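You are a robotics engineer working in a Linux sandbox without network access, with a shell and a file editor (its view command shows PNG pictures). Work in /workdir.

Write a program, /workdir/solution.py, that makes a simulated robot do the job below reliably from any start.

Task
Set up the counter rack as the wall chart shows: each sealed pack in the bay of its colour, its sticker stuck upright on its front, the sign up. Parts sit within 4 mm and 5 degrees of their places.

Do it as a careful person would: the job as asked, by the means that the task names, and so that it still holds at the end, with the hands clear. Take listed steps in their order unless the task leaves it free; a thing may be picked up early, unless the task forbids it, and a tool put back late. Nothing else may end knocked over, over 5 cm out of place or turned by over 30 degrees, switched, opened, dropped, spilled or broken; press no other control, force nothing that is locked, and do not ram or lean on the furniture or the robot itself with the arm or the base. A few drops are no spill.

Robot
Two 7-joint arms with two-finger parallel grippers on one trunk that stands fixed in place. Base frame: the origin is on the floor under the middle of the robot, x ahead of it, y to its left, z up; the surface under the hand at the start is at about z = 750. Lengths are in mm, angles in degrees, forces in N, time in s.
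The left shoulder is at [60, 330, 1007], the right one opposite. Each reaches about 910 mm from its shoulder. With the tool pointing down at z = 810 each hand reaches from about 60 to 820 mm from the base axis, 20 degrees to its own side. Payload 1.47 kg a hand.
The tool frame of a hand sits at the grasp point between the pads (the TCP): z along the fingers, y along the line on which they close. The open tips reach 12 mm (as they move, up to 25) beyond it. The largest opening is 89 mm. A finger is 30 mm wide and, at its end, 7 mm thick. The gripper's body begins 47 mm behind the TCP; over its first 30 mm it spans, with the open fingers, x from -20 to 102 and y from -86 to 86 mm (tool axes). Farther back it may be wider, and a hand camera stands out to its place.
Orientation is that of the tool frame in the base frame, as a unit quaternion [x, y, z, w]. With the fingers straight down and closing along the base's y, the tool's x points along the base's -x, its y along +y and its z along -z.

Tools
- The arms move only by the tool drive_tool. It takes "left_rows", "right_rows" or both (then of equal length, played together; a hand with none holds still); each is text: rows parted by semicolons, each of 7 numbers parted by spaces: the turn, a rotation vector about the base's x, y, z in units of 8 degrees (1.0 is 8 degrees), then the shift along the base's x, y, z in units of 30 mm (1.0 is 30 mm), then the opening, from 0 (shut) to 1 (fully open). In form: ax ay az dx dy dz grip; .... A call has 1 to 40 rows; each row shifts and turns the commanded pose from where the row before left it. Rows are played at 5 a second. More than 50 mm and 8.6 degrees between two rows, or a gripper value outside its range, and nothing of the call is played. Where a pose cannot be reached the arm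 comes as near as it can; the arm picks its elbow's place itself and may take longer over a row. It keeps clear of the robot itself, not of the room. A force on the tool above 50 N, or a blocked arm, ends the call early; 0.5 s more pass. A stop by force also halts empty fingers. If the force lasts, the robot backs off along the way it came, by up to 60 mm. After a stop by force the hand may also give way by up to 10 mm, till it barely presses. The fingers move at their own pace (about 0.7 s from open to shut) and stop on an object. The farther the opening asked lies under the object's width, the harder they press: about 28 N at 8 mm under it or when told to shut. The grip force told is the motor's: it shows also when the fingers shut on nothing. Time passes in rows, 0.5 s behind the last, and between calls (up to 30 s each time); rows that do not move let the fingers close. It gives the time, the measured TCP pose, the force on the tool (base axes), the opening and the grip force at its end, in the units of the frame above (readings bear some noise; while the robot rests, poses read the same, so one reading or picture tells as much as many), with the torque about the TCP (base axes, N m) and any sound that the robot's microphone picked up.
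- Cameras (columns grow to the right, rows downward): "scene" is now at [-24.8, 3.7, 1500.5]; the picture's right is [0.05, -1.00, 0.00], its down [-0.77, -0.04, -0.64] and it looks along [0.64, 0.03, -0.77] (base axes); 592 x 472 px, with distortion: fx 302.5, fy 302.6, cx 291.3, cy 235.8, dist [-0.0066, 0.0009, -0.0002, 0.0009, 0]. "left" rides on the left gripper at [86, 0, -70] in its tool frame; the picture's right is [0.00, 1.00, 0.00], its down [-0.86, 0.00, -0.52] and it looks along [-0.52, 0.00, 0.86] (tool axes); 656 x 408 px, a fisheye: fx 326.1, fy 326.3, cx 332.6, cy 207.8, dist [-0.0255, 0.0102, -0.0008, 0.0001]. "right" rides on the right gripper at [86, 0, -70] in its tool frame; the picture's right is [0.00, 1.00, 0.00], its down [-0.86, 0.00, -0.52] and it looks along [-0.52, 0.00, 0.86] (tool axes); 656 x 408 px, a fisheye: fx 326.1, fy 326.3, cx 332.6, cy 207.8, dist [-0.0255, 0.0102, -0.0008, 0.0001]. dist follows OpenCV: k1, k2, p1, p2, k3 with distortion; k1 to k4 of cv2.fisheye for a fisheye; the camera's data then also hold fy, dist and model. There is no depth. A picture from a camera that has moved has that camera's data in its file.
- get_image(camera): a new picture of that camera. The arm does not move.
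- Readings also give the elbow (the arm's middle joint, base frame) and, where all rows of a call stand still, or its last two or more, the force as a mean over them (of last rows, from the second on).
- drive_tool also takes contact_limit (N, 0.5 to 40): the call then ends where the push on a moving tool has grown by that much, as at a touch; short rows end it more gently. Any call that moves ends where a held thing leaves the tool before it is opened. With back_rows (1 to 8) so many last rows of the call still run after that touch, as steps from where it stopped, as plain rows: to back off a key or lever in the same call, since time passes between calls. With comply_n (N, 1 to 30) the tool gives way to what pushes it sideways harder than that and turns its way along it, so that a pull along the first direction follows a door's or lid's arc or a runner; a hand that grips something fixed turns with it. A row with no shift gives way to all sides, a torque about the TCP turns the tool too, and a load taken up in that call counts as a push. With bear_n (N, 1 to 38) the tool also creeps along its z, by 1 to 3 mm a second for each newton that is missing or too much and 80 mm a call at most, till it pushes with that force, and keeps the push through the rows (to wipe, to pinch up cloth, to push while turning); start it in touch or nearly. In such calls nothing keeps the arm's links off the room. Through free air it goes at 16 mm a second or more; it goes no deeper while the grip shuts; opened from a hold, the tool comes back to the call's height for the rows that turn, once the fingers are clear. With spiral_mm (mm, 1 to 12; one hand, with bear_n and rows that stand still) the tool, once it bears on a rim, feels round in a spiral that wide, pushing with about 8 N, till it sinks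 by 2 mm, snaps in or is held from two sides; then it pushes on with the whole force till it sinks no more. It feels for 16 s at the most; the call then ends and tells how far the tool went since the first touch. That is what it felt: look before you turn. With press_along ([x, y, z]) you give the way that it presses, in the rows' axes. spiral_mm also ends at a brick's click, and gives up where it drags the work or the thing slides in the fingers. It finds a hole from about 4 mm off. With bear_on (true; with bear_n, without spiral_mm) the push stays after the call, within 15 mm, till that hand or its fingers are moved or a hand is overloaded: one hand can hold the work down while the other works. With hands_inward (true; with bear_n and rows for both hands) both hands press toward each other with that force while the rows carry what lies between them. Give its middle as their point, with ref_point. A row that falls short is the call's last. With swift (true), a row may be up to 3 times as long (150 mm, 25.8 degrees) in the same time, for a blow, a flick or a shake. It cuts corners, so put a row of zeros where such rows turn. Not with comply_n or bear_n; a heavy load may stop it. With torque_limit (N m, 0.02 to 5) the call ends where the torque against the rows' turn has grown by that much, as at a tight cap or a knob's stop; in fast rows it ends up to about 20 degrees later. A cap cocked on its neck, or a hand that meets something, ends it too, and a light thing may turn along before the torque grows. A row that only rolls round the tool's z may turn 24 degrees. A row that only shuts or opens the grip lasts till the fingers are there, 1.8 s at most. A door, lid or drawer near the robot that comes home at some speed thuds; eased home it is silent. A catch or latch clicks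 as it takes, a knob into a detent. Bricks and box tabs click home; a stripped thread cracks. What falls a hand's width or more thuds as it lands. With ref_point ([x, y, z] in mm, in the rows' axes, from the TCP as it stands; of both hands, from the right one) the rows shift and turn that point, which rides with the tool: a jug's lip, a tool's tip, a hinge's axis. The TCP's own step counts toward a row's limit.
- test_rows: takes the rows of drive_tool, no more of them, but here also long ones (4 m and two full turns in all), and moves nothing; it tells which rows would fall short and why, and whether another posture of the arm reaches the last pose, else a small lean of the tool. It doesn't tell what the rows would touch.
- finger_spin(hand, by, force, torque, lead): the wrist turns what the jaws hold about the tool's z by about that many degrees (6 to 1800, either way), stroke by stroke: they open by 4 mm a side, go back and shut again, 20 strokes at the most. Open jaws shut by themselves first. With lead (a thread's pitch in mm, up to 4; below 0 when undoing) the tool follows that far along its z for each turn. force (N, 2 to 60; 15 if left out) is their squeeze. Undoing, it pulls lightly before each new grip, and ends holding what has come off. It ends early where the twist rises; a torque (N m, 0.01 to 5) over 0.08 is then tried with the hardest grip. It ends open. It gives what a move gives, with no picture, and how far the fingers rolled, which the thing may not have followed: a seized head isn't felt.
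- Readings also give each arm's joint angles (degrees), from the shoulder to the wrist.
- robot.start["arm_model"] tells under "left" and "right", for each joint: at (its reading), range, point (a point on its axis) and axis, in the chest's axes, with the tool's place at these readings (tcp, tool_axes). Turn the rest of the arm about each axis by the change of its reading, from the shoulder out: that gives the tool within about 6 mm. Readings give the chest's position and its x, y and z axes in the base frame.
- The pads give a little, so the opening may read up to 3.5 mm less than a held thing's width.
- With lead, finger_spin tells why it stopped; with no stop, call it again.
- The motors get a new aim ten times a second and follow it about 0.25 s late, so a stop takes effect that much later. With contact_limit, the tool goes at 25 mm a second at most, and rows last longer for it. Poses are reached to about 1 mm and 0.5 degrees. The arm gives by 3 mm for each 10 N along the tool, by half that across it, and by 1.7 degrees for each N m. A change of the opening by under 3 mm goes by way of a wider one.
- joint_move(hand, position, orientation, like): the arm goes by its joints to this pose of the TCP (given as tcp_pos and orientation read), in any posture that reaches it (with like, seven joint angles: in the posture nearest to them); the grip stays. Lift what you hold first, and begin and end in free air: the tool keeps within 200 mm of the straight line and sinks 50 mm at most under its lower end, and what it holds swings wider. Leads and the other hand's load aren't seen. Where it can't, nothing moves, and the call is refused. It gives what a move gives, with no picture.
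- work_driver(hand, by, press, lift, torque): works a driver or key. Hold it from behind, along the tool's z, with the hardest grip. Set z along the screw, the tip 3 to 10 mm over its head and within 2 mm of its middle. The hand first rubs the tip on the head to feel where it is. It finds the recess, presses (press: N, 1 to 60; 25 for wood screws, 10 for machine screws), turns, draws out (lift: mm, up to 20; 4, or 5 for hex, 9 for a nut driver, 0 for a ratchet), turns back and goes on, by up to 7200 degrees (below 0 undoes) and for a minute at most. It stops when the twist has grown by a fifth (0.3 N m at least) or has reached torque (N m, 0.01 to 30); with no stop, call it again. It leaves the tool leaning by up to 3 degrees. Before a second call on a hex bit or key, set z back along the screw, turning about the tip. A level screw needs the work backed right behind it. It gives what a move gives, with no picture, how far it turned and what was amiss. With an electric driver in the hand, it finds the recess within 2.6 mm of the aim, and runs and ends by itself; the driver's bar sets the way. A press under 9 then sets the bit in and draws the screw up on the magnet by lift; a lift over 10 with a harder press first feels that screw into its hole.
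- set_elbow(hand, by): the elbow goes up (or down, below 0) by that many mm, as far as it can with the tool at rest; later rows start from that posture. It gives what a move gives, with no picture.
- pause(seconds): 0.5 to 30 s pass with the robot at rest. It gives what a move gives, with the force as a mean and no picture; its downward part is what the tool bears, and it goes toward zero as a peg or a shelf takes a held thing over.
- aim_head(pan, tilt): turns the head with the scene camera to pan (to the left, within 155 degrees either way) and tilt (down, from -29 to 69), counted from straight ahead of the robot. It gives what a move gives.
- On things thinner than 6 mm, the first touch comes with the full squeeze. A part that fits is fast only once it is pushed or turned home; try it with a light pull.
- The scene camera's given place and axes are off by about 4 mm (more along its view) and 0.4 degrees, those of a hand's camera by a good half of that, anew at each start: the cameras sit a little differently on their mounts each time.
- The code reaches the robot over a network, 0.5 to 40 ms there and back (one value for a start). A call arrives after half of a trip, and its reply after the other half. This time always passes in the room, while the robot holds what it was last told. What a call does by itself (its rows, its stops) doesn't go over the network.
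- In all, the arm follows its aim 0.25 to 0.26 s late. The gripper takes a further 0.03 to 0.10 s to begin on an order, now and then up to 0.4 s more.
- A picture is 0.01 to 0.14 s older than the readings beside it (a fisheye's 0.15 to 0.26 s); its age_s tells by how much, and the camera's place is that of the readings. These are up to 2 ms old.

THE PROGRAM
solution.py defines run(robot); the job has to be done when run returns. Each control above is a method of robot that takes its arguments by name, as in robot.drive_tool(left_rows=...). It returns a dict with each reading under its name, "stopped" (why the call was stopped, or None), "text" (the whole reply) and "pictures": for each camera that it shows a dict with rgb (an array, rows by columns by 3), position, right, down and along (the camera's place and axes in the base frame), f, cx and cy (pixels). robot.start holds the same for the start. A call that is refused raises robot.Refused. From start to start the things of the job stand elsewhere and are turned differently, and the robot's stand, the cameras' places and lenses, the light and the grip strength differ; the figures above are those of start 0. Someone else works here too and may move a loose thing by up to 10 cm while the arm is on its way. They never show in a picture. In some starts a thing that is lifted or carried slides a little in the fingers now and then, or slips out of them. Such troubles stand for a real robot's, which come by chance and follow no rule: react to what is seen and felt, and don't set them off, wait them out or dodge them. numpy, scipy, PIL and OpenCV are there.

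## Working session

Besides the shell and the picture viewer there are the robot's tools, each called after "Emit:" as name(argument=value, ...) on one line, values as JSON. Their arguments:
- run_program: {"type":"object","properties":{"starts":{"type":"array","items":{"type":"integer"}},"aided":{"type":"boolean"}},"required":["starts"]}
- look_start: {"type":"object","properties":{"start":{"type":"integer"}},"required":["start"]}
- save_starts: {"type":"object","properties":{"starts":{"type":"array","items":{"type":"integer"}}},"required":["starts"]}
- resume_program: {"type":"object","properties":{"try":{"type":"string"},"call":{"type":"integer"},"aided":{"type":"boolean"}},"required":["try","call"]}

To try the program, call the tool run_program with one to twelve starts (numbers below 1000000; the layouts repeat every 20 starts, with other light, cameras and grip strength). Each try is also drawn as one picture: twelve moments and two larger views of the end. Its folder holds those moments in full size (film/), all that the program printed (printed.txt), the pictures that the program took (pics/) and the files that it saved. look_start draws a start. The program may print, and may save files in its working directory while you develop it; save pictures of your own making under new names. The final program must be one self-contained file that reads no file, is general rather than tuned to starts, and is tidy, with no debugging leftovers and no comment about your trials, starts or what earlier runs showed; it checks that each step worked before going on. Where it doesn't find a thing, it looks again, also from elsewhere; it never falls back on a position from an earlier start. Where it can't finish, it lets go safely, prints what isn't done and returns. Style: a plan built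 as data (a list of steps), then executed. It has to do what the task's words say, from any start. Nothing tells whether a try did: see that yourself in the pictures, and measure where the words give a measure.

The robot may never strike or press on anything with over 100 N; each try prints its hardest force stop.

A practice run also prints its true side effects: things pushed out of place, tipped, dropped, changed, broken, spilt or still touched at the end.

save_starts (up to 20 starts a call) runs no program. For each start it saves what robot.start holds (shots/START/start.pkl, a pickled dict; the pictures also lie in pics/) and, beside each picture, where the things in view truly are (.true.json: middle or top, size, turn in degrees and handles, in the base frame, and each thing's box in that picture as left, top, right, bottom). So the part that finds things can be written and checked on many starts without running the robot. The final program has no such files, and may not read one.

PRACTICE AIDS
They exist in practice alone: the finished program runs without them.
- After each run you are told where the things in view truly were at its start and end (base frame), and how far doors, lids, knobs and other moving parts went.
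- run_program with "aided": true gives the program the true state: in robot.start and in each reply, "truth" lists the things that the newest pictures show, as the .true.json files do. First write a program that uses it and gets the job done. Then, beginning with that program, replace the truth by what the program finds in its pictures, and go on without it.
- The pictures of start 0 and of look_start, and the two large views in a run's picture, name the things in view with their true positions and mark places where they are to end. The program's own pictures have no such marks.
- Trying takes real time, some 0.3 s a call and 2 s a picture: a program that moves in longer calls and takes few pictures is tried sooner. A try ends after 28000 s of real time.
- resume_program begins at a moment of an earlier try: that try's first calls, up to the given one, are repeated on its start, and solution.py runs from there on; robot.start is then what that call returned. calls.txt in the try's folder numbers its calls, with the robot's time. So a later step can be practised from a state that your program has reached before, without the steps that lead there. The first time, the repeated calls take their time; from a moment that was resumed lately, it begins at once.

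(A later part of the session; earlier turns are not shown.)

```bash
cd /workdir; cat devtail.py; cat x_common.py; cat x6.py; cat dev.py; cat tmp/sum.txt
```

```text
import pickle
np.set_printoptions(suppress=True,precision=1,linewidth=200)
ARM={'arm_model': {'left': {'at': [84.39, -39.23, -46.37, 117.51, -27.32, 91.63, -135.56], 'range': [[-175.0, 175.0], [-116.0, 118.0], [-175.0, 175.0], [-3.0, 181.0], [-175.0, 175.0], [-95.0, 178.0], [-175.0, 175.0]], 'point': [[60.0, 330.0, 0.0], [60.0, 330.0, 0.0], [41.9, 514.4, 227.0], [82.4, 490.2, 249.9], [350.3, 277.3, 328.7], [350.3, 277.3, 328.7], [404.7, 224.1, 231.8]], 'axis': [[0.0, 0.0, -1.0], [0.9952, 0.0978, 0.0], [0.0618, -0.6294, -0.7746], [0.6318, 0.6255, -0.4578], [-0.7138, 0.6997, -0.0292], [0.7, 0.7142, 0.0011], [-0.0013, -0.0002, 1.0]], 'slides': [False, False, False, False, False, False, False], 'tcp': [404.9, 224.2, 82.0], 'tool_axes': [[-1.0, -0.0003, -0.0013], [-0.0003, 1.0, 0.0002], [0.0013, 0.0002, -1.0]]}, 'right': {'at': [23.55, -0.13, 4.54, 106.92, 0.01, 73.2, -151.91], 'range': [[-175.0, 175.0], [-116.0, 118.0], [-175.0, 175.0], [-3.0, 181.0], [-175.0, 175.0], [-95.0, 178.0], [-175.0, 175.0]], 'point': [[60.0, -330.0, 0.0], [60.0, -330.0, 0.0], [59.4, -330.3, 293.0], [105.7, -305.5, 293.1], [414.8, -140.6, 268.3], [414.8, -140.6, 268.3], [481.8, -104.9, 171.3]], 'axis': [[0.0, 0.0, 1.0], [-0.3996, 0.9167, 0.0], [-0.0021, -0.0009, 1.0], [-0.4708, 0.8822, -0.0002], [0.8446, 0.4507, -0.289], [-0.4708, 0.8823, -0.0001], [0.0001, -0.0001, -1.0]], 'slides': [False, False, False, False, False, False, False], 'tcp': [481.8, -104.9, 21.5], 'tool_axes': [[-1.0, 0.0001, -0.0001], [0.0001, 1.0, -0.0001], [0.0001, -0.0001, -1.0]]}}, 'chest position': [-0.0, 0.0, 1006.9], 'chest axes': [[1.0, -0.0002, 0.0], [0.0002,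 1.0, 0.0], [0.0, 0.0, 1.0]]}
class Spy:
    def __init__(s,r):
        s.r=r; s.start=dict(r.start); s.Refused=r.Refused; s.truth={}; s.n=0; s.last=dict(r.start); s.verbose=True; s.tag=''
        s.resumed='arm_model' not in s.start or s.start.get('clock',1)>0
        if 'arm_model' not in s.start: s.start.update(ARM)
        s.upd(r.start)
    def upd(s,rep):
        T={}
        for t in rep.get('truth') or []: T.setdefault(t['name'],[]).append(t)
        s.truth.update(T); s.last.update(rep)
    def __getattr__(s,name):
        def f(**k):
            rep=getattr(s.r,name)(**k); s.n+=1; s.upd(rep)
            if name=='get_image':
                c=k['camera']; pickle.dump((rep['pictures'][c],rep.get('truth'),{a:b for a,b in s.last.items() if a!='pictures'}),open('%03d%s.pkl'%(s.n,s.tag),'wb')); s.tag=''
            elif name not in('pause','test_rows','aim_head') and s.verbose:
                h=k.get('hand') or ('left' if 'left_rows' in k else 'right')
                snd=[l for l in rep['text'].split('\n') if 'sound' in l or 'heard' in l]
                print('  #%d'%s.n,name[:5],h[0],rep[h+'_tcp_pos'],'F',rep[h+'_wrist_force'],'T',rep[h+'_torque'],'w',rep[h+'_grip_width'],rep[h+'_grip_force'],(rep['stopped'] or '')[:60],*snd, np.round(rep[h+'_joint angles']).astype(int) if name=='joint_move' else '')
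            return rep
        return f
    def T(s,name,i=0):
        t=s.truth[name][i]; return flat(*t['centre'],t['yaw'])
    def show(s,*names):
        for n in names:
            for t in s.truth.get(n,[]): print('   TRUE',n,t['centre'],t['size'],t['yaw'],t['tilt'],t['foot_top_z'])
def snap(h,tag=''):
    h.robot.tag='_'+tag; return h.look()
NAMES={'tart':'tart','pillow':'pillow biscuit','berry':'berry biscuit','matcha':'matcha biscuit'}
DOWN=axes_from(-Z,Y)
SLOPE=Pose((0,21.1,92.5),turn(X,60))
BAYS={'tart':-120,'pillow':-40,'berry':40,'matcha':120}
def setup(robot):
    r=Spy(robot); rd=dict(r.start); L,R=Hand(r,'left',rd),Hand(r,'right',rd)
    for h in (L,R):
        if not r.resumed: h.mount_error=mount_error_from(r.start['pictures'][h.side],h.width)[0]
        else: h.opening=h.width if h.width>1.5 else 0
    if 'counter rack' not in r.truth: r.get_image(camera='scene')
    rack=r.T('counter rack').shifted(-46*Z)
    return r,L,R,rack
def park(h): h.travel(Pose((330,560*(1 if h.side=='left' else -1),1080),DOWN))
def pack_grasp(tilt=30,s0=-8,h=10):
    z=np.array([0,-np.sin(np.radians(tilt)),-np.cos(np.radians(tilt))])
    return Pose(np.array([0,s0,h-13])-tip_reach(55)*z,axes_from(z,-X))
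def do_pack(r,L,rack,k):
    name='sealed %s pack'%NAMES[k]; P=r.T(name); G=pack_grasp(); g=P*G
    print('==',k,G.x)
    L.opening=66
    L.travel(g.shifted(150*Z),g); L.move(g*Pose(-50*Z)); snap(L,k+'a'); r.show(name)
    g=r.T(name)*G
    L.move(g*Pose(-50*Z)); L.settle(g*Pose(-50*Z))
    L.move(g,step=8,contact_limit=5); L.grip(48); L.move(g.shifted(170*Z))
    snap(L,k+'b'); r.show(name)
    place=lambda up,out:rack*SLOPE*Pose((BAYS[k],-26+up,13+out))*G
    L.travel(place(120,60),place(0,0)); L.move(place(30,10)); L.move(place(26,1.7)); L.settle(place(26,1.7)); snap(L,k+'c'); r.show(name)
    L.drive(place(-3,1.7),step=4,contact_limit=3)
    print('in slope',((rack*SLOPE).inverse()*L.pose*G.inverse()).p)
    L.grip(64); L.move(L.aim*Pose(-60*Z),step=12); snap(L,k+'d'); r.show(name,'counter rack')
    print('true in slope',(rack*SLOPE).inverse()(r.T(name).p))
    L.move(L.aim.shifted(100*Z))
def cam_pose(target,dist,along,right):
    a=unit(along); R=axes_from(a,np.cross(a,right))
    return Pose(np.asarray(target)-a*dist,R)*MOUNT.inverse()
def sticker_pose(r,k): return r.T(NAMES[k]+' sticker')*Pose(R=turn(X,60))
def pinch(lean=0,deep=11,side=1):
    z=turn(X,lean)@-Y
    return Pose(np.array([0,22-deep,0])-tip_reach(0)*z,axes_from(z,side*-Z))
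def st_rep(r,R,F,k,tag,L=None):
    snap(R,k+tag)
    if L: snap(L,k+tag)
    t=r.truth[NAMES[k]+' sticker'][0]; pk=r.truth['sealed %s pack'%NAMES[k]][0]
    print(tag,'sticker',F.inverse()(t['centre']),t['yaw'],t['tilt'],'| pack',F.inverse()(pk['centre']),pk['tilt'],'| tip',F.inverse()(R.pose((0,0,24.4))),r.last['right_wrist_force'],R.width)
def st_pick(r,R,k,lean,deep,front=1.0):
    name=NAMES[k]+' sticker'
    S=sticker_pose(r,k); g=S*Pose((0,0,front))*pinch(lean,deep,-1)
    R.opening=20
    R.travel(g*Pose(-100*Z),g); R.move(g*Pose(-30*Z)); R.move(g,step=6); R.grip(0); print('pinch',r.last['right_wrist_force'],R.width); snap(R,k+'pinch'); r.show(name)
    R.move(g.shifted(S.z*20-S.y*3),step=3); R.move(R.aim.shifted(120*Z)); snap(R,k+'held'); r.show(name,'sticker stand')
    t=r.truth[name][0]; H=R.pose.inverse()*r.T(name)*Pose(R=turn(X,t['tilt'])); print('in hand',H.p,H.y,R.width)
    return H
def tip_pose(F,th,y,h):
    z=turn(X,th)@-Y
    return F*Pose(np.array([0,y,h])-tip_reach(0)*z,axes_from(z,Z))
def run(robot):
    r,L,R,rack=setup(robot); r.verbose=False
    park(L)
    r.get_image(camera='scene')
    for k,th,deep,h,w in [('berry',60,8,8,7),('pillow',60,6,7,7),('tart',45,8,9,7)]:
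        print('=====',k,th,deep,h)
        H=st_pick(r,R,k,30,deep)
        F=rack*SLOPE*Pose((BAYS[k],-28.8+1,26))
        Lf=H.p[2]+22-24.4; print('free',Lf)
        def on(a): 
            c=Lf*(1-0.05*(np.radians(1.5*(th-a)))**2)
            return tip_pose(F,th,-22+c*np.cos(np.radians(a)),c*np.sin(np.radians(a)))
        R.travel(on(th).shifted(F.z*30+80*Z),on(th)); R.move(on(th).shifted(F.z*10))
        end=np.degrees(np.arcsin(h/(Lf*.94)))
        for a in np.linspace(th,end,4):
            R.move(on((a+th)/2 if a==th else a+(th-end)/6),on(a),step=2); st_rep(r,R,F,k,'a%d'%a)
        R.grip(w); st_rep(r,R,F,k,'open')
        for i,d in enumerate((4,4,6,10)):
            R.move(R.aim.shifted(d*F.y),step=2); st_rep(r,R,F,k,'back%d'%i)
        R.move(R.aim.shifted(30*F.z)); R.move(R.aim.shifted(100*Z)); st_rep(r,R,F,k,'away')
import pickle,sys,glob,os,json
for f in sorted(glob.glob('/workdir/src/[a-y]_*.py')): exec(compile(open(f).read(),f,'exec'))
np.set_printoptions(suppress=True,precision=2,linewidth=170)
def load(f): return pickle.load(open(f,'rb'))
def start(s): return load(f'/workdir/shots/{s}/start.pkl')
def mounts(s):
    st=start(s); return {h:mount_error_from(st['pictures'][h],st[h+'_grip_width'])[0] for h in ('left','right')}
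def save(f,im,gain=1.0): cv2.imwrite(f,cv2.cvtColor(np.clip(im*float(gain),0,255).astype(np.uint8),cv2.COLOR_RGB2BGR))
def gridview(v,T,a0,a1,b0,b1,res=0.25,step=10,gain=1.5,label=''):
    a=np.arange(a0,a1,res)+res/2; b=np.arange(b1,b0,-res)-res/2
    P=T(np.stack(np.broadcast_arrays(a[None,:],b[:,None],0),-1))
    im=v.sample(v.rgb,v.project(P),cv2.INTER_CUBIC)
    im=np.clip(im*float(gain),0,255).astype(np.uint8); ov=im.copy()
    for a in range(int(np.ceil(a0/step))*step,int(a1)+1,step):
        x=int(round((a-a0)/res-.5)); cv2.line(ov,(x,0),(x,im.shape[0]),(0,255,255),1)
    for b in range(int(np.ceil(b0/step))*step,int(b1)+1,step):
        y=int(round((b1-b)/res-.5)); cv2.line(ov,(0,y),(im.shape[1],y),(0,255,255),1)
    im=cv2.addWeighted(im,0.75,ov,0.25,0)
    for a in range(int(np.ceil(a0/step/2))*step*2,int(a1)+1,step*2):
        cv2.putText(im,str(a),(int((a-a0)/res)-8,im.shape[0]-3),0,0.38,(255,255,0),1)
    for b in range(int(np.ceil(b0/step/2))*step*2,int(b1)+1,step*2):
        cv2.putText(im,str(b),(0,int((b1-b)/res)+4),0,0.38,(255,255,0),1)
    cv2.putText(im,label,(30,14),0,0.5,(255,255,255),1)
    return im
def tile(ims,cols):
    h=max(i.shape[0] for i in ims); w=max(i.shape[1] for i in ims)
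    ims=[np.pad(i,((0,h-i.shape[0]),(0,w-i.shape[1]),(0,0))) for i in ims]
    while len(ims)%cols: ims.append(ims[0]*0)
    return np.vstack([np.hstack(ims[i:i+cols]) for i in range(0,len(ims),cols)])
def overlay(v,segs,k=2,gain=1.4,crop=None,flip=True,col=(0,255,255)):
    im=np.clip(cv2.resize(v.rgb,None,fx=k,fy=k,interpolation=cv2.INTER_CUBIC)*gain,0,255).astype(np.uint8); U=[]
    for a,b in segs:
        uv=(v.project(np.linspace(a,b,12))+.5)*k-.5; U.append(uv)
        cv2.polylines(im,[np.round(np.clip(uv,-5000,5000)*8).astype(np.int32)],False,col,1,cv2.LINE_AA,3)
    if crop and U:
        U=np.vstack(U); lo=np.maximum(U.min(0)-crop,0).astype(int); hi=(U.max(0)+crop).astype(int); im=im[lo[1]:hi[1],lo[0]:hi[0]]
    return np.ascontiguousarray(im[::-1,::-1]) if flip else im
def segs_of(T,e): return [(T(m-h*.8),T(m+h*.8)) for m,h in zip(e.middle,e.half)]
def tri(obs):
    A=np.zeros((3,3)); B=np.zeros(3)
    for v,uv in obs:
        d=v.rays(uv); M=np.eye(3)-np.outer(d,d); A+=M; B+=M@v.pose.p
    P=np.linalg.solve(A,B)
    return P,np.array([np.linalg.norm(v.project(P)-uv) for v,uv in obs])
def truth(s):
    T={}
    for c in ['scene','left','right']:
        for t in json.load(open(f'/workdir/shots/{s}/pics/000_{c}.true.json'))['things']:
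            if not any(u['centre']==t['centre'] for u in T.get(t['name'],[])): T.setdefault(t['name'],[]).append(t)
    return T
def tpose(t): return flat(*t['centre'],t['yaw'])
== 0 [390.1, 249.1, 1046.8] [381.0, -569.6, 1085.1] [2.7, 50.5] [0.1, 0.0, 1007.0] [ -24.8    3.7 1500.5]
    berry biscuit sticker [617.0, -162.0, 805.0] [40.0, 44.0, 0.0] -85.0 60 [786.0, 824.0] 
    counter rack [601.0, 83.0, 796.0] [328.0, 118.0, 92.0] -91.0 0 [750.0, 842.0] 
    matcha biscuit sticker [625.0, -262.0, 805.0] [40.0, 44.0, 0.0] -85.0 60 [786.0, 824.0] 
    pillow biscuit sticker [629.0, -312.0, 805.0] [40.0, 44.0, 0.0] -85.0 60 [786.0, 824.0] 
    sealed berry biscuit pack [459.0, 392.0, 763.0] [56.0, 114.0, 26.0] 175.0 0 [750.0, 776.0] 
    sealed matcha biscuit pack [644.0, 352.0, 763.0] [56.0, 114.0, 26.0] 177.0 0 [750.0, 776.0] 
    sealed pillow biscuit pack [483.0, 229.0, 763.0] [56.0, 114.0, 26.0] -173.0 0 [750.0, 776.0] 
    sealed tart pack [560.0, 411.0, 763.0] [56.0, 114.0, 26.0] -176.0 0 [750.0, 776.0] 
    shop sign [507.0, -229.0, 776.0] [263.0, 23.0, 52.0] -94.0 0 [750.0, 802.0] 
    sign post [445.0, 56.0, 757.0] [14.0, 14.0, 170.0] -131.0 90 [750.0, 764.0] 
    sign post [497.0, 17.0, 757.0] [14.0, 14.0, 170.0] -143.0 90 [750.0, 764.0] 
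    tart sticker [621.0, -212.0, 805.0] [40.0, 44.0, 0.0] -85.0 60 [786.0, 824.0] 
== 1 [406.4, 221.6, 1035.5] [429.7, -171.7, 1015.9] [4.4, 55.1] [0.1, 0.1, 1006.9] [ -29.5    5.5 1494.5]
    backing paper [635.0, -180.0, 750.0] [47.0, 19.0, 0.0] -78.0 0 [750.0, 750.0] 
    berry biscuit sticker [470.0, -179.0, 805.0] [40.0, 44.0, 0.0] -82.0 60 [786.0, 824.0] 
    counter rack [515.0, 51.0, 796.0] [328.0, 118.0, 92.0] -87.0 0 [750.0, 842.0] 
    matcha biscuit sticker [484.0, -278.0, 805.0] [40.0, 44.0, 0.0] -82.0 60 [786.0, 824.0] 
    mix label [635.0, -180.0, 750.0] [45.0, 17.0, 0.0] -78.0 0 [750.0, 751.0] 
    pillow biscuit sticker [491.0, -328.0, 805.0] [40.0, 44.0, 0.0] -82.0 60 [786.0, 824.0] 
    sealed berry biscuit pack [364.0, 408.0, 763.0] [56.0, 114.0, 26.0] 20.0 0 [750.0, 776.0] 
    sealed matcha biscuit pack [548.0, 329.0, 763.0] [56.0, 114.0, 26.0] 177.0 0 [750.0, 776.0] 
    sealed pillow biscuit pack [357.0, 243.0, 763.0] [56.0, 114.0, 26.0] -175.0 0 [750.0, 776.0] 
    sealed tart pack [461.0, 412.0, 763.0] [56.0, 114.0, 26.0] -175.0 0 [750.0, 776.0] 
    shop sign [374.0, -226.0, 776.0] [263.0, 23.0, 52.0] -85.0 0 [750.0, 802.0] 
    sign post [369.0, 18.0, 757.0] [14.0, 14.0, 170.0] -132.0 90 [750.0, 764.0] 
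    sign post [409.0, 81.0, 757.0] [14.0, 14.0, 170.0] -135.0 90 [750.0, 764.0] 
    sticker stand [481.0, -253.0, 780.0] [204.0, 56.0, 59.0] -82.0 0 [750.0, 809.0] 
    tart label [685.0, -165.0, 750.0] [45.0, 17.0, 0.0] -98.0 0 [750.0, 751.0] 
    tart sticker [477.0, -229.0, 805.0] [40.0, 44.0, 0.0] -82.0 60 [786.0, 824.0] 
== 2 [405.0, 224.1, 1089.0] [481.7, -104.9, 1028.5] [7.9, 52.5] [-0.0, 0.0, 1006.9] [ -27.3   10.4 1497.8]
    berry biscuit sticker [569.0, -145.0, 805.0] [40.0, 44.0, 0.0] -97.0 60 [786.0, 824.0] 
    counter rack [576.0, 125.0, 796.0] [328.0, 118.0, 92.0] -88.0 0 [750.0, 842.0] 
    matcha biscuit sticker [557.0, -244.0, 805.0] [40.0, 44.0, 0.0] -97.0 60 [786.0, 824.0] 
    mix label [685.0, -130.0, 750.0] [45.0, 17.0, 0.0] -78.0 0 [750.0, 751.0] 
    pillow biscuit sticker [551.0, -294.0, 805.0] [40.0, 44.0, 0.0] -97.0 60 [786.0, 824.0] 
    sealed berry biscuit pack [424.0, 449.0, 763.0] [56.0, 114.0, 26.0] 171.0 0 [750.0, 776.0] 
    sealed matcha biscuit pack [598.0, 403.0, 763.0] [56.0, 114.0, 26.0] 178.0 0 [750.0, 776.0] 
    sealed pillow biscuit pack [454.0, 294.0, 763.0] [56.0, 114.0, 26.0] -180.0 0 [750.0, 776.0] 
    sealed tart pack [516.0, 441.0, 763.0] [56.0, 114.0, 26.0] -179.0 0 [750.0, 776.0] 
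    shop sign [423.0, -123.0, 776.0] [263.0, 23.0, 52.0] -104.0 0 [750.0, 802.0] 
    sign post [385.0, 109.0, 757.0] [14.0, 14.0, 170.0] -142.0 90 [750.0, 764.0] 
    sign post [476.0, 121.0, 757.0] [14.0, 14.0, 170.0] -134.0 90 [750.0, 764.0] 
    sticker stand [560.0, -220.0, 780.0] [204.0, 56.0, 59.0] -97.0 0 [750.0, 809.0] 
    tart label [735.0, -115.0, 750.0] [45.0, 17.0, 0.0] -98.0 0 [750.0, 751.0] 
    tart sticker [563.0, -195.0, 805.0] [40.0, 44.0, 0.0] -97.0 60 [786.0, 824.0] 
    tongs [700.0, 75.0, 765.0] [269.0, 45.0, 30.0] -84.0 0 [750.0, 780.0] {'handles': [[682.0, 106.0, 765.0]]}
== 3 [416.2, 202.5, 1031.7] [365.3, -141.2, 1080.4] [4.0, 54.9] [-0.0, 0.2, 1007.3] [ -29.3    5.2 1494.7]
    berry biscuit sticker [515.0, -213.0, 805.0] [40.0, 44.0, 0.0] -108.0 60 [786.0, 824.0] 
    counter rack [534.0, 38.0, 796.0] [328.0, 118.0, 92.0] -89.0 0 [750.0, 842.0] 
< truncated lines 209-300 >
...ticker [552.0, -364.0, 805.0] [40.0, 44.0, 0.0] -67.0 60 [786.0, 824.0] 
    mix label [685.0, -280.0, 750.0] [45.0, 17.0, 0.0] -78.0 0 [750.0, 751.0] 
    pillow biscuit sticker [571.0, -410.0, 805.0] [40.0, 44.0, 0.0] -67.0 60 [786.0, 824.0] 
    sealed berry biscuit pack [425.0, 274.0, 763.0] [56.0, 114.0, 26.0] -177.0 0 [750.0, 776.0] 
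    sealed matcha biscuit pack [592.0, 279.0, 763.0] [56.0, 114.0, 26.0] -179.0 0 [750.0, 776.0] 
    sealed pillow biscuit pack [436.0, 141.0, 763.0] [56.0, 114.0, 26.0] -175.0 0 [750.0, 776.0] 
    sealed tart pack [516.0, 318.0, 763.0] [56.0, 114.0, 26.0] 178.0 0 [750.0, 776.0] 
    shop sign [439.0, -293.0, 776.0] [263.0, 23.0, 52.0] -90.0 0 [750.0, 802.0] 
    sign post [386.0, -19.0, 757.0] [14.0, 14.0, 170.0] -139.0 90 [750.0, 764.0] 
    sign post [430.0, -40.0, 757.0] [14.0, 14.0, 170.0] -113.0 90 [750.0, 764.0] 
    sticker stand [542.0, -341.0, 780.0] [204.0, 56.0, 59.0] -67.0 0 [750.0, 809.0] 
    tart label [735.0, -265.0, 750.0] [45.0, 17.0, 0.0] -98.0 0 [750.0, 751.0] 
    tart sticker [532.0, -318.0, 805.0] [40.0, 44.0, 0.0] -67.0 60 [786.0, 824.0] 
    tongs [700.0, -75.0, 765.0] [269.0, 45.0, 30.0] -84.0 0 [750.0, 780.0] {'handles': [[682.0, -44.0, 765.0]]}
== 10 [442.3, 299.0, 1043.3] [377.5, -574.0, 1100.5] [5.1, 52.4] [0.1, -0.2, 1007.0] [ -26.8    6.7 1498. ]
    berry biscuit sticker [647.0, -161.0, 805.0] [40.0, 44.0, 0.0] -88.0 60 [786.0, 824.0] 
    counter rack [632.0, 70.0, 796.0] [328.0, 118.0, 92.0] -88.0 0 [750.0, 842.0] 
    matcha biscuit sticker [651.0, -261.0, 805.0] [40.0, 44.0, 0.0] -88.0 60 [786.0, 824.0] 
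    pillow biscuit sticker [653.0, -311.0, 805.0] [40.0, 44.0, 0.0] -88.0 60 [786.0, 824.0] 
    sealed berry biscuit pack [487.0, 420.0, 763.0] [56.0, 114.0, 26.0] 180.0 0 [750.0, 776.0] 
    sealed matcha biscuit pack [645.0, 333.0, 763.0] [56.0, 114.0, 26.0] -178.0 0 [750.0, 776.0] 
    sealed pillow biscuit pack [489.0, 257.0, 763.0] [56.0, 114.0, 26.0] -127.0 0 [750.0, 776.0] 
    sealed tart pack [570.0, 402.0, 763.0] [56.0, 114.0, 26.0] 179.0 0 [750.0, 776.0] 
    shop sign [512.0, -239.0, 776.0] [263.0, 23.0, 52.0] -69.0 0 [750.0, 802.0] 
    sign post [454.0, 29.0, 757.0] [14.0, 14.0, 170.0] -145.0 90 [750.0, 764.0] 
    sign post [518.0, 8.0, 757.0] [14.0, 14.0, 170.0] -129.0 90 [750.0, 764.0] 
    tart sticker [649.0, -211.0, 805.0] [40.0, 44.0, 0.0] -88.0 60 [786.0, 824.0] 
    weighing bowl [770.0, 370.0, 784.0] [150.0, 148.0, 68.0] -90.0 0 [750.0, 818.0] 
== 11 [415.0, 204.8, 1089.7] [378.3, -100.8, 1109.2] [5.9, 55.3] [-0.0, -0.1, 1006.9] [ -29.9    7.5 1494.2]
    berry biscuit sticker [479.0, -178.0, 805.0] [40.0, 44.0, 0.0] -84.0 60 [786.0, 824.0] 
    counter rack [510.0, 74.0, 796.0] [328.0, 118.0, 92.0] -97.0 0 [750.0, 842.0] 
    matcha biscuit sticker [491.0, -278.0, 805.0] [40.0, 44.0, 0.0] -84.0 60 [786.0, 824.0] 
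    mix label [635.0, -180.0, 750.0] [45.0, 17.0, 0.0] -78.0 0 [750.0, 751.0] 
    pillow biscuit sticker [496.0, -327.0, 805.0] [40.0, 44.0, 0.0] -84.0 60 [786.0, 824.0] 
    sealed berry biscuit pack [379.0, 417.0, 763.0] [56.0, 114.0, 26.0] 178.0 0 [750.0, 776.0] 
    sealed matcha biscuit pack [548.0, 353.0, 763.0] [56.0, 114.0, 26.0] 178.0 0 [750.0, 776.0] 
    sealed pillow biscuit pack [369.0, 237.0, 763.0] [56.0, 114.0, 26.0] -173.0 0 [750.0, 776.0] 
    sealed tart pack [472.0, 373.0, 763.0] [56.0, 114.0, 26.0] -177.0 0 [750.0, 776.0] 
    shop sign [358.0, -174.0, 776.0] [263.0, 23.0, 52.0] -81.0 0 [750.0, 802.0] 
    sign post [341.0, 71.0, 757.0] [14.0, 14.0, 170.0] -142.0 90 [750.0, 764.0] 
    sign post [395.0, 67.0, 757.0] [14.0, 14.0, 170.0] -138.0 90 [750.0, 764.0] 
    sticker stand [488.0, -253.0, 780.0] [204.0, 56.0, 59.0] -84.0 0 [750.0, 809.0] 
    tart sticker [485.0, -228.0, 805.0] [40.0, 44.0, 0.0] -84.0 60 [786.0, 824.0] 
    tongs [650.0, 26.0, 765.0] [269.0, 45.0, 30.0] -84.0 0 [750.0, 780.0] {'handles': [[632.0, 56.0, 765.0]]}
    weighing bowl [670.0, 370.0, 784.0] [150.0, 148.0, 68.0] -90.0 0 [750.0, 818.0] 
== 12 [369.6, 129.1, 1083.9] [333.1, -623.2, 1045.9] [-6.7, 41.1] [-0.1, -0.1, 1006.9] [ -17.3  -10.  1513.9]
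    berry biscuit sticker [690.0, -264.0, 805.0] [40.0, 44.0, 0.0] -83.0 60 [786.0, 824.0] 
    counter rack [688.0, -26.0, 796.0] [328.0, 118.0, 92.0] -90.0 0 [750.0, 842.0] 
    matcha biscuit sticker [701.0, -364.0, 805.0] [40.0, 44.0, 0.0] -83.0 60 [786.0, 824.0] 
    pillow biscuit sticker [707.0, -413.0, 805.0] [40.0, 44.0, 0.0] -83.0 60 [786.0, 824.0] 
    sealed berry biscuit pack [516.0, 297.0, 763.0] [56.0, 114.0, 26.0] 175.0 0 [750.0, 776.0] 
    sealed matcha biscuit pack [692.0, 232.0, 763.0] [56.0, 114.0, 26.0] -176.0 0 [750.0, 776.0] 
    sealed pillow biscuit pack [543.0, 131.0, 763.0] [56.0, 114.0, 26.0] 112.0 0 [750.0, 776.0] 
    sealed tart pack [596.0, 268.0, 763.0] [56.0, 114.0, 26.0] -179.0 0 [750.0, 776.0] 
    shop sign [535.0, -274.0, 776.0] [263.0, 23.0, 52.0] -109.0 0 [750.0, 802.0] 
    sign post [520.0, -40.0, 757.0] [14.0, 14.0, 170.0] -135.0 90 [750.0, 764.0] 
    sign post [580.0, -44.0, 757.0] [14.0, 14.0, 170.0] -121.0 90 [750.0, 764.0] 
    tart sticker [695.0, -314.0, 805.0] [40.0, 44.0, 0.0] -83.0 60 [786.0, 824.0] 
== 13 [425.6, 181.9, 1063.3] [444.2, -208.3, 1064.4] [-1.0, 52.9] [0.0, -0.2, 1007.0] [-2.7000e+01 -1.3000e+00  1.4974e+03]
    berry biscuit sticker [565.0, -267.0, 805.0] [40.0, 44.0, 0.0] -92.0 60 [786.0, 824.0] 
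    counter rack [571.0, -8.0, 796.0] [328.0, 118.0, 92.0] -86.0 0 [750.0, 842.0] 
    matcha biscuit sticker [562.0, -367.0, 805.0] [40.0, 44.0, 0.0] -92.0 60 [786.0, 824.0] 
    mix label [685.0, -280.0, 750.0] [45.0, 17.0, 0.0] -78.0 0 [750.0, 751.0] 
    pillow biscuit sticker [560.0, -417.0, 805.0] [40.0, 44.0, 0.0] -92.0 60 [786.0, 824.0] 
    sealed berry biscuit pack [406.0, 313.0, 763.0] [56.0, 114.0, 26.0] 174.0 0 [750.0, 776.0] 
    sealed matcha biscuit pack [600.0, 242.0, 763.0] [56.0, 114.0, 26.0] -178.0 0 [750.0, 776.0] 
    sealed pillow biscuit pack [414.0, 161.0, 763.0] [56.0, 114.0, 26.0] 172.0 0 [750.0, 776.0] 
    sealed tart pack [515.0, 270.0, 763.0] [56.0, 114.0, 26.0] -179.0 0 [750.0, 776.0] 
    shop sign [466.0, -331.0, 776.0] [263.0, 23.0, 52.0] -89.0 0 [750.0, 802.0] 
    sign post [400.0, -87.0, 757.0] [14.0, 14.0, 170.0] -129.0 90 [750.0, 764.0] 
    sign post [466.0, -63.0, 757.0] [14.0, 14.0, 170.0] -123.0 90 [750.0, 764.0] 
    sticker stand [563.0, -342.0, 780.0] [204.0, 56.0, 59.0] -92.0 0 [750.0, 809.0] 
    tart sticker [564.0, -317.0, 805.0] [40.0, 44.0, 0.0] -92.0 60 [786.0, 824.0] 
    tongs [700.0, -75.0, 765.0] [269.0, 45.0, 30.0] -84.0 0 [750.0, 780.0] {'handles': [[682.0, -44.0, 765.0]]}
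    weighing bowl [720.0, 270.0, 784.0] [150.0, 148.0, 68.0] -90.0 0 [750.0, 818.0] 
== 14 [360.0, 154.5, 1098.3] [360.4, -153.4, 1107.7] [-3.2, 55.2] [-0.1, -0.1, 1007.2] [ -29.5   -4.1 1494.4]
    berry biscuit sticker [570.0, -265.0, 805.0] [40.0, 44.0, 0.0] -100.0 60 [786.0, 824.0] 
    counter rack [527.0, -38.0, 796.0] [328.0, 118.0, 92.0] -93.0 0 [750.0, 842.0] 
    matcha biscuit sticker [552.0, -363.0, 805.0] [40.0, 44.0, 0.0] -100.0 60 [786.0, 824.0] 
    pillow biscuit sticker [543.0, -413.0, 805.0] [40.0, 44.0, 0.0] -100.0 60 [786.0, 824.0] 
    sealed berry biscuit pack [358.0, 306.0, 763.0] [56.0, 114.0, 26.0] 19.0 0 [750.0, 776.0] 
    sealed matcha biscuit pack [544.0, 258.0, 763.0] [56.0, 114.0, 26.0] -179.0 0 [750.0, 776.0] 
    sealed pillow biscuit pack [386.0, 138.0, 763.0] [56.0, 114.0, 26.0] -175.0 0 [750.0, 776.0] 
    sealed tart pack [457.0, 295.0, 763.0] [56.0, 114.0, 26.0] -179.0 0 [750.0, 776.0] 
    shop sign [378.0, -326.0, 776.0] [263.0, 23.0, 52.0] 107.0 0 [750.0, 802.0] 
    sign post [343.0, -26.0, 757.0] [14.0, 14.0, 170.0] -128.0 90 [750.0, 764.0] 
    sign post [428.0, -34.0, 757.0] [14.0, 14.0, 170.0] -125.0 90 [750.0, 764.0] 
    sticker stand [557.0, -339.0, 780.0] [204.0, 56.0, 59.0] -100.0 0 [750.0, 809.0] 
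    tart sticker [561.0, -314.0, 805.0] [40.0, 44.0, 0.0] -100.0 60 [786.0, 824.0] 
== 15 [362.8, 148.1, 1096.2] [329.4, -626.1, 1052.8] [-4.0, 37.2] [0.1, -0.2, 1007.1] [ -14.4   -6.1 1519.7]
    berry biscuit sticker [714.0, -248.0, 805.0] [40.0, 44.0, 0.0] -99.0 60 [786.0, 824.0] 
    counter rack [668.0, -33.0, 796.0] [328.0, 118.0, 92.0] -88.0 0 [750.0, 842.0] 
    matcha biscuit sticker [699.0, -346.0, 805.0] [40.0, 44.0, 0.0] -99.0 60 [786.0, 824.0] 
    pillow biscuit sticker [691.0, -396.0, 805.0] [40.0, 44.0, 0.0] -99.0 60 [786.0, 824.0] 
    sealed berry biscuit pack [513.0, 323.0, 763.0] [56.0, 114.0, 26.0] 176.0 0 [750.0, 776.0] 
    sealed matcha biscuit pack [692.0, 216.0, 763.0] [56.0, 114.0, 26.0] -180.0 0 [750.0, 776.0] 
    sealed pillow biscuit pack [521.0, 153.0, 763.0] [56.0, 114.0, 26.0] 73.0 0 [750.0, 776.0] 
    sealed tart pack [604.0, 270.0, 763.0] [56.0, 114.0, 26.0] -178.0 0 [750.0, 776.0] 
    shop sign [608.0, -356.0, 776.0] [263.0, 23.0, 52.0] -99.0 0 [750.0, 802.0] 
    sign post [486.0, -88.0, 757.0] [14.0, 14.0, 170.0] -122.0 90 [750.0, 764.0] 
    sign post [547.0, -80.0, 757.0] [14.0, 14.0, 170.0] -120.0 90 [750.0, 764.0] 
    tart sticker [706.0, -297.0, 805.0] [40.0, 44.0, 0.0] -99.0 60 [786.0, 824.0] 
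== 16 [474.5, 132.1, 1045.3] [393.2, -243.9, 1089.8] [0.1, 51.8] [-0.2, 0.0, 1007.1] [-2.5900e+01  1.0000e-01  1.4987e+03]
    berry biscuit sticker [563.0, -293.0, 805.0] [40.0, 44.0, 0.0] -73.0 60 [786.0, 824.0] 
    counter rack [601.0, -17.0, 796.0] [328.0, 118.0, 92.0] -92.0 0 [750.0, 842.0] 
    matcha biscuit sticker [593.0, -388.0, 805.0] [40.0, 44.0, 0.0] -73.0 60 [786.0, 824.0] 
    pillow biscuit sticker [608.0, -436.0, 805.0] [40.0, 44.0, 0.0] -73.0 60 [786.0, 824.0] 
    sealed berry biscuit pack [458.0, 309.0, 763.0] [56.0, 114.0, 26.0] -170.0 0 [750.0, 776.0] 
    sealed matcha biscuit pack [649.0, 279.0, 763.0] [56.0, 114.0, 26.0] -180.0 0 [750.0, 776.0] 
    sealed pillow biscuit pack [463.0, 126.0, 763.0] [56.0, 114.0, 26.0] -170.0 0 [750.0, 776.0] 
    sealed tart pack [555.0, 243.0, 763.0] [56.0, 114.0, 26.0] 168.0 0 [750.0, 776.0] 
    shop sign [447.0, -271.0, 776.0] [263.0, 23.0, 52.0] -85.0 0 [750.0, 802.0] 
    sign post [448.0, -36.0, 757.0] [14.0, 14.0, 170.0] -120.0 90 [750.0, 764.0] 
    sign post [506.0, -45.0, 757.0] [14.0, 14.0, 170.0] -123.0 90 [750.0, 764.0] 
    sticker stand [586.0, -364.0, 780.0] [204.0, 56.0, 59.0] -73.0 0 [750.0, 809.0] 
    tart sticker [578.0, -341.0, 805.0] [40.0, 44.0, 0.0] -73.0 60 [786.0, 824.0] 
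    tongs [750.0, -75.0, 765.0] [269.0, 45.0, 30.0] -84.0 0 [750.0, 780.0] {'handles': [[732.0, -44.0, 765.0]]}
    weighing bowl [770.0, 270.0, 784.0] [150.0, 148.0, 68.0] -90.0 0 [750.0, 818.0] 
== 17 [450.4, 235.1, 1039.9] [425.7, -181.4, 1069.1] [-0.7, 55.5] [0.0, -0.1, 1007.1] [-2.970e+01 -8.000e-01  1.494e+03]
    berry biscuit sticker [515.0, -219.0, 805.0] [40.0, 44.0, 0.0] -106.0 60 [786.0, 824.0] 
    counter rack [522.0, -2.0, 796.0] [328.0, 118.0, 92.0] -85.0 0 [750.0, 842.0] 
    matcha biscuit sticker [487.0, -315.0, 805.0] [40.0, 44.0, 0.0] -106.0 60 [786.0, 824.0] 
    mix label [635.0, -230.0, 750.0] [45.0, 17.0, 0.0] -78.0 0 [750.0, 751.0] 
    pillow biscuit sticker [474.0, -363.0, 805.0] [40.0, 44.0, 0.0] -106.0 60 [786.0, 824.0] 
    sealed berry biscuit pack [353.0, 356.0, 763.0] [56.0, 114.0, 26.0] -176.0 0 [750.0, 776.0] 
    sealed matcha biscuit pack [543.0, 280.0, 763.0] [56.0, 114.0, 26.0] -180.0 0 [750.0, 776.0] 
    sealed pillow biscuit pack [379.0, 200.0, 763.0] [56.0, 114.0, 26.0] 155.0 0 [750.0, 776.0] 
    sealed tart pack [435.0, 340.0, 763.0] [56.0, 114.0, 26.0] -175.0 0 [750.0, 776.0] 
    shop sign [388.0, -279.0, 776.0] [263.0, 23.0, 52.0] -93.0 0 [750.0, 802.0] 
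    sign post [359.0, 19.0, 757.0] [14.0, 14.0, 170.0] -131.0 90 [750.0, 764.0] 
    sign post [421.0, -39.0, 757.0] [14.0, 14.0, 170.0] -113.0 90 [750.0, 764.0] 
    sticker stand [494.0, -291.0, 780.0] [204.0, 56.0, 59.0] -106.0 0 [750.0, 809.0] 
    tart label [685.0, -215.0, 750.0] [45.0, 17.0, 0.0] -98.0 0 [750.0, 751.0] 
    tart sticker [501.0, -267.0, 805.0] [40.0, 44.0, 0.0] -106.0 60 [786.0, 824.0] 
    weighing bowl [670.0, 320.0, 784.0] [150.0, 148.0, 68.0] -90.0 0 [750.0, 818.0] 
== 18 [348.8, 178.4, 1097.7] [383.8, -77.2, 1058.4] [6.9, 49.6] [0.1, 0.0, 1007.0] [ -24.4    9.3 1501.7]
    berry biscuit sticker [704.0, -147.0, 805.0] [40.0, 44.0, 0.0] -97.0 60 [786.0, 824.0] 
    counter rack [677.0, 69.0, 796.0] [328.0, 118.0, 92.0] -90.0 0 [750.0, 842.0] 
    matcha biscuit sticker [691.0, -246.0, 805.0] [40.0, 44.0, 0.0] -97.0 60 [786.0, 824.0] 
    pillow biscuit sticker [685.0, -296.0, 805.0] [40.0, 44.0, 0.0] -97.0 60 [786.0, 824.0] 
    sealed berry biscuit pack [505.0, 399.0, 763.0] [56.0, 114.0, 26.0] 170.0 0 [750.0, 776.0] 
    sealed matcha biscuit pack [698.0, 353.0, 763.0] [56.0, 114.0, 26.0] 178.0 0 [750.0, 776.0] 
    sealed pillow biscuit pack [518.0, 258.0, 763.0] [56.0, 114.0, 26.0] 173.0 0 [750.0, 776.0] 
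    sealed tart pack [609.0, 400.0, 763.0] [56.0, 114.0, 26.0] -12.0 0 [750.0, 776.0] 
    shop sign [543.0, -177.0, 776.0] [263.0, 23.0, 52.0] -73.0 0 [750.0, 802.0] 
    sign post [496.0, 72.0, 757.0] [14.0, 14.0, 170.0] -116.0 90 [750.0, 764.0] 
    sign post [547.0, 60.0, 757.0] [14.0, 14.0, 170.0] -125.0 90 [750.0, 764.0] 
    sticker stand [694.0, -221.0, 780.0] [204.0, 56.0, 59.0] -97.0 0 [750.0, 809.0] 
    tart sticker [697.0, -196.0, 805.0] [40.0, 44.0, 0.0] -97.0 60 [786.0, 824.0] 
== 19 [425.3, 182.1, 1016.2] [400.0, -232.5, 1106.1] [-2.1, 53.6] [-0.0, 0.1, 1007.0] [ -27.8   -2.7 1496.4]
    berry biscuit sticker [601.0, -256.0, 805.0] [40.0, 44.0, 0.0] -102.0 60 [786.0, 824.0] 
    counter rack [578.0, -3.0, 796.0] [328.0, 118.0, 92.0] -90.0 0 [750.0, 842.0] 
    matcha biscuit sticker [579.0, -354.0, 805.0] [40.0, 44.0, 0.0] -102.0 60 [786.0, 824.0] 
    pillow biscuit sticker [568.0, -403.0, 805.0] [40.0, 44.0, 0.0] -102.0 60 [786.0, 824.0] 
    sealed berry biscuit pack [422.0, 314.0, 763.0] [56.0, 114.0, 26.0] 175.0 0 [750.0, 776.0] 
    sealed matcha biscuit pack [593.0, 249.0, 763.0] [56.0, 114.0, 26.0] 171.0 0 [750.0, 776.0] 
    sealed pillow biscuit pack [435.0, 158.0, 763.0] [56.0, 114.0, 26.0] 138.0 0 [750.0, 776.0] 
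    sealed tart pack [512.0, 293.0, 763.0] [56.0, 114.0, 26.0] -178.0 0 [750.0, 776.0] 
    shop sign [439.0, -272.0, 776.0] [263.0, 23.0, 52.0] -75.0 0 [750.0, 802.0] 
    sign post [414.0, -16.0, 757.0] [14.0, 14.0, 170.0] -117.0 90 [750.0, 764.0] 
    sign post [462.0, -27.0, 757.0] [14.0, 14.0, 170.0] -121.0 90 [750.0, 764.0] 
    sticker stand [584.0, -330.0, 780.0] [204.0, 56.0, 59.0] -102.0 0 [750.0, 809.0] 
    tart sticker [590.0, -305.0, 805.0] [40.0, 44.0, 0.0] -102.0 60 [786.0, 824.0] 
    tongs [700.0, -75.0, 765.0] [269.0, 45.0, 30.0] -84.0 0 [750.0, 780.0] {'handles': [[682.0, -44.0, 765.0]]}
    weighing bowl [720.0, 270.0, 784.0] [150.0, 148.0, 68.0] -90.0 0 [750.0, 818.0] 
```

```bash
cd /workdir; cat runs/011_start2/printed.txt; ls runs/011_start2 | head -80
```

```text
===== berry 60 8 8
pinch [0.7, -0.2, 1.9] 0.2
   TRUE berry biscuit sticker [561.0, -144.0, 816.0] [40.0, 44.0, 0.0] -97.0 7 [806.0, 825.0]
   TRUE berry biscuit sticker [557.0, -142.0, 930.0] [40.0, 44.0, 0.0] -97.0 90 [908.0, 952.0]
   TRUE sticker stand [560.0, -220.0, 780.0] [204.0, 56.0, 59.0] -97.0 0 [750.0, 809.0]
in hand [ 0.   0.5 40.6] [-0. -0. -1.] 0.2
free 38.198412736543084
a60 sticker [ -1.3 -11.9  19.8] -88.0 119 | pack [ -0.1  -1.  -13.2] 60 | tip [-1.3 -3.1 33.3] [0.4, -0.2, -0.6] 0.2
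a44 sticker [-2.1 -6.3 16. ] -88.0 106 | pack [ -0.1  -1.  -13.2] 60 | tip [-1.4  5.5 27.1] [0.0, 0.5, 1.2] 0.2
a28 sticker [-1.8 -3.2  8.6] -88.0 88 | pack [ -0.1  -1.  -13.2] 60 | tip [-1.9 10.4 17.4] [1.0, -0.2, -0.1] 0.2
a12 sticker [-1.7 -2.4  3.3] -88.0 62 | pack [ -0.1  -1.  -13.2] 60 | tip [-1.  11.6  8.4] [-0.4, -0.6, -0.5] 0.2
open sticker [ -9.1 -72.6  11. ] -109.0 53 | pack [ -0.1  -1.  -13.2] 60 | tip [-1.1 12.   8.5] [-0.5, 0.5, 0.2] 7.1
back0 sticker [ -9.1 -72.6  11. ] -109.0 53 | pack [ -0.1  -1.  -13.2] 60 | tip [-1.1 15.5  8. ] [1.1, -0.1, 0.1] 7.1
back1 sticker [ -9.1 -72.6  11. ] -109.0 53 | pack [ -0.1  -1.  -13.2] 60 | tip [-0.9 18.9  8.5] [0.3, 0.2, -0.7] 7.1
back2 sticker [ -9.1 -72.6  11. ] -109.0 53 | pack [ -0.1  -1.  -13.2] 60 | tip [-1.  25.8  8.1] [-1.5, 0.2, 0.5] 7.1
back3 sticker [ -9.1 -72.6  11. ] -109.0 53 | pack [ -0.1  -1.  -13.2] 60 | tip [-0.8 35.7  7.6] [0.3, -0.1, 0.1] 7.1
away sticker [ -9.1 -72.6  11. ] -109.0 53 | pack [ -0.1  -1.  -13.2] 60 | tip [ -2.2 122.4  89.2] [-0.4, 0.0, -0.1] 7.1
===== pillow 60 6 7
pinch [0.0, 0.3, 0.1] 0.3
   TRUE pillow biscuit sticker [546.0, -294.0, 809.0] [40.0, 44.0, 0.0] -97.0 43 [792.0, 827.0]
   TRUE pillow biscuit sticker [539.0, -295.0, 935.0] [40.0, 44.0, 0.0] -97.0 90 [913.0, 957.0]
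   TRUE sticker stand [561.0, -220.0, 780.0] [204.0, 56.0, 59.0] -97.0 0 [750.0, 809.0]
in hand [ 1.4 -0.4 38.4] [ 0.  0. -1.] 0.3
free 36.00161535224377
a60 sticker [  0.7 -10.7  19.6] -88.0 119 | pack [ -1.2  -1.1 -13. ] 60 | tip [-0.8 -3.7 31.3] [0.0, -0.6, 0.0] 0.3
a43 sticker [ 0.8 -6.4 16.3] -88.0 108 | pack [ -1.2  -1.1 -13. ] 60 | tip [-0.8  3.5 26.5] [-0.6, 0.7, 0.3] 0.3
a27 sticker [ 1.1 -3.8  9.7] -88.0 90 | pack [ -1.2  -1.1 -13. ] 60 | tip [-0.3  8.8 16.3] [-0.3, 0.0, 0.1] 0.3
a11 sticker [ 0.3 -3.   4.4] -88.0 61 | pack [ -1.2  -0.7 -11.7] 61 | tip [-1.6  9.7  7. ] [0.1, -0.2, -0.2] 0.3
open sticker [-0.8 -3.1  6.6] -88.0 81 | pack [ -2.2  -1.  -13.1] 60 | tip [-2.1 10.   6.9] [1.2, -0.6, 0.2] 6.9
back0 sticker [-0.7 -2.1  4.9] -88.0 74 | pack [ -2.2  -1.  -13.1] 60 | tip [-1.1 14.4  7.1] [-0.2, 0.7, -0.6] 6.9
back1 sticker [-0.6 -0.5  0. ] -88.0 60 | pack [ -2.2  -1.  -13.1] 60 | tip [-2.2 18.   8.1] [0.6, 0.6, 0.7] 6.9
back2 sticker [-0.6 -0.5  0. ] -88.0 60 | pack [ -2.2  -1.  -13.1] 60 | tip [-1.4 25.4  8.2] [0.4, 0.4, 0.1] 6.9
back3 sticker [-0.6 -0.5  0. ] -88.0 60 | pack [ -2.2  -1.  -13.1] 60 | tip [-0.  33.5  7.4] [-0.5, 0.5, 0.1] 6.9
away sticker [-0.6 -0.5  0. ] -88.0 60 | pack [ -2.2  -1.  -13.1] 60 | tip [  0.4 119.1  86.8] [0.3, 0.0, 0.7] 6.9
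===== tart 45 8 9
pinch [-0.1, 0.4, 0.2] 0.3
   TRUE tart sticker [558.0, -194.0, 812.0] [40.0, 44.0, 0.0] -97.0 25 [798.0, 826.0]
   TRUE tart sticker [548.0, -192.0, 931.0] [40.0, 44.0, 0.0] -97.0 90 [909.0, 953.0]
   TRUE sticker stand [562.0, -220.0, 780.0] [204.0, 56.0, 59.0] -97.0 0 [750.0, 809.0]
in hand [ 0.1 -0.1 38. ] [ 0.  0. -1.] 0.3
free 35.59983089672708
a45 sticker [-0.2 -6.5 16.4] -88.0 105 | pack [ -1.2  -1.2 -12.8] 60 | tip [ 0.1  3.1 25.3] [0.7, 0.0, -0.2] 0.3
a35 sticker [-0.1 -3.7 13.5] -88.0 97 | pack [ -1.2  -1.2 -12.8] 60 | tip [ 0.5  7.6 20.7] [0.1, -0.2, -0.2] 0.3
a25 sticker [-0.9 -2.   8.6] -88.0 86 | pack [ -1.2  -1.2 -12.8] 60 | tip [-0.7  9.5 15.1] [-0.2, -0.2, 1.4] 0.3
a15 sticker [-1.8 -1.9  6.4] -88.0 76 | pack [ -1.2  -1.2 -12.8] 60 | tip [-1.2 10.9  9.2] [-0.9, -0.2, 0.0] 0.3
open sticker [-2.8 -1.8  6.3] -88.0 80 | pack [ -2.2  -0.6 -13.7] 60 | tip [-1.2 10.9  9.2] [0.3, 0.0, -0.4] 7.2
back0 sticker [-2.8 -0.8  4.6] -88.0 75 | pack [ -2.2  -0.6 -13.7] 60 | tip [-1.  14.5  9. ] [-0.4, -1.0, 0.1] 7.2
back1 sticker [-2.6 -0.6  0.1] -88.0 60 | pack [ -2.2  -0.6 -13.7] 60 | tip [-0.8 19.1 10.3] [-0.2, 0.7, -0.1] 7.2
back2 sticker [-2.6 -0.6  0.1] -88.0 60 | pack [ -2.2  -0.6 -13.7] 60 | tip [-0.8 24.  10.1] [-0.5, -0.1, 0.8] 7.2
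back3 sticker [-2.6 -0.6  0.1] -88.0 60 | pack [ -2.2  -0.6 -13.7] 60 | tip [ 1.7 32.7 11.1] [-0.4, -0.2, -0.2] 7.2
Traceback (most recent call last):
  File "solution.py", line 479, in run
    R.move(R.aim.shifted(30*F.z)); R.move(R.aim.shifted(100*Z)); st_rep(r,R,F,k,'away')
                                   ~~~~~~^^^^^^^^^^^^^^^^^^^^^^
  File "solution.py", line 338, in move
    raise Trouble(f"the {self.side} hand didn't arrive ({self.readings['stopped'] or 'out of reach'})")
<run_path>.Trouble: the right hand didn't arrive (out of reach)
002.pkl
008_berrypinch.pkl
012_berryheld.pkl
017_berrya60.pkl
020_berrya44.pkl
023_berrya28.pkl
026_berrya12.pkl
029_berryopen.pkl
032_berryback0.pkl
035_berryback1.pkl
038_berryback2.pkl
041_berryback3.pkl
045_berryaway.pkl
051_pillowpinch.pkl
055_pillowheld.pkl
060_pillowa60.pkl
063_pillowa43.pkl
066_pillowa27.pkl
069_pillowa11.pkl
072_pillowopen.pkl
075_pillowback0.pkl
078_pillowback1.pkl
081_pillowback2.pkl
084_pillowback3.pkl
088_pillowaway.pkl
094_tartpinch.pkl
098_tartheld.pkl
103_tarta45.pkl
106_tarta35.pkl
109_tarta25.pkl
112_tarta15.pkl
115_tartopen.pkl
118_tartback0.pkl
121_tartback1.pkl
124_tartback2.pkl
127_tartback3.pkl
calls.txt
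film
film.png
pics
printed.txt
solution.py
```

View /workdir/start0/pics/000_scene.png

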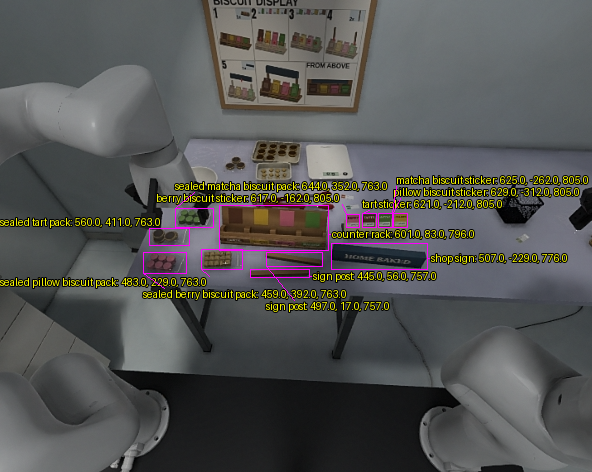

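```bash
cd /workdir; cat mont.py crop.py; ./py crop.py tmp/a.png runs/011_start2 230 60 200 200 2 4 berrya44 berrya28 berrya12 berryopen pillowa43 pillowa27 pillowa11 pillowopen
```

```text
import sys,cv2,numpy as np,pickle
from vis import *
def mont(out,fs,cols=2,sc=1.4,gain=1.5,flip=True):
    ims=[]
    for f in fs:
        im=load(f)[0]['rgb'] if f.endswith('pkl') else cv2.imread(f)[...,::-1]
        if flip and im.shape[0]==408: im=im[::-1,::-1]
        im=cv2.resize(np.ascontiguousarray(im),(int(656*sc),int(408*sc)),interpolation=cv2.INTER_CUBIC)
        im=(255*np.clip((im/255.)*gain,0,1)**0.85).astype(np.uint8)
        cv2.putText(im,f.split('/')[-1],(5,20),0,0.6,(255,255,0),2); ims.append(im)
    while len(ims)%cols: ims.append(ims[0]*0)
    save(out,np.vstack([np.hstack(ims[i:i+cols]) for i in range(0,len(ims),cols)]))
if __name__=='__main__':
    import argparse
    a=argparse.ArgumentParser(); a.add_argument('out'); a.add_argument('dir'); a.add_argument('f',nargs='+'); a.add_argument('-c',type=int,default=2); a.add_argument('-s',type=float,default=1.4); a.add_argument('-g',type=float,default=1.4)
    a=a.parse_args()
    mont(a.out,[a.dir+'/'+f+('' if '.' in f else '.pkl') for f in a.f],a.c,a.s,a.g)
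import sys; exec(open('/workdir/dev.py').read())
out,D,x0,y0,w,h,k,cols=sys.argv[1:9]; x0,y0,w,h,cols=int(x0),int(y0),int(w),int(h),int(cols); k=float(k); ims=[]
for n in sys.argv[9:]:
    f=sorted(glob.glob(f'{D}/*{n}*.pkl'))[0]; im=load(f)[0]['rgb']
    if im.shape[0]==408: im=im[::-1,::-1]
    im=cv2.resize(np.ascontiguousarray(im[y0:y0+h,x0:x0+w]),None,fx=k,fy=k,interpolation=cv2.INTER_CUBIC)
    im=(255*np.clip(im/255*1.5,0,1)**0.7).astype(np.uint8); cv2.putText(im,os.path.basename(f)[:-4],(4,14),0,0.5,(255,255,0),1); ims.append(im)
save(out,tile(ims,cols))
```

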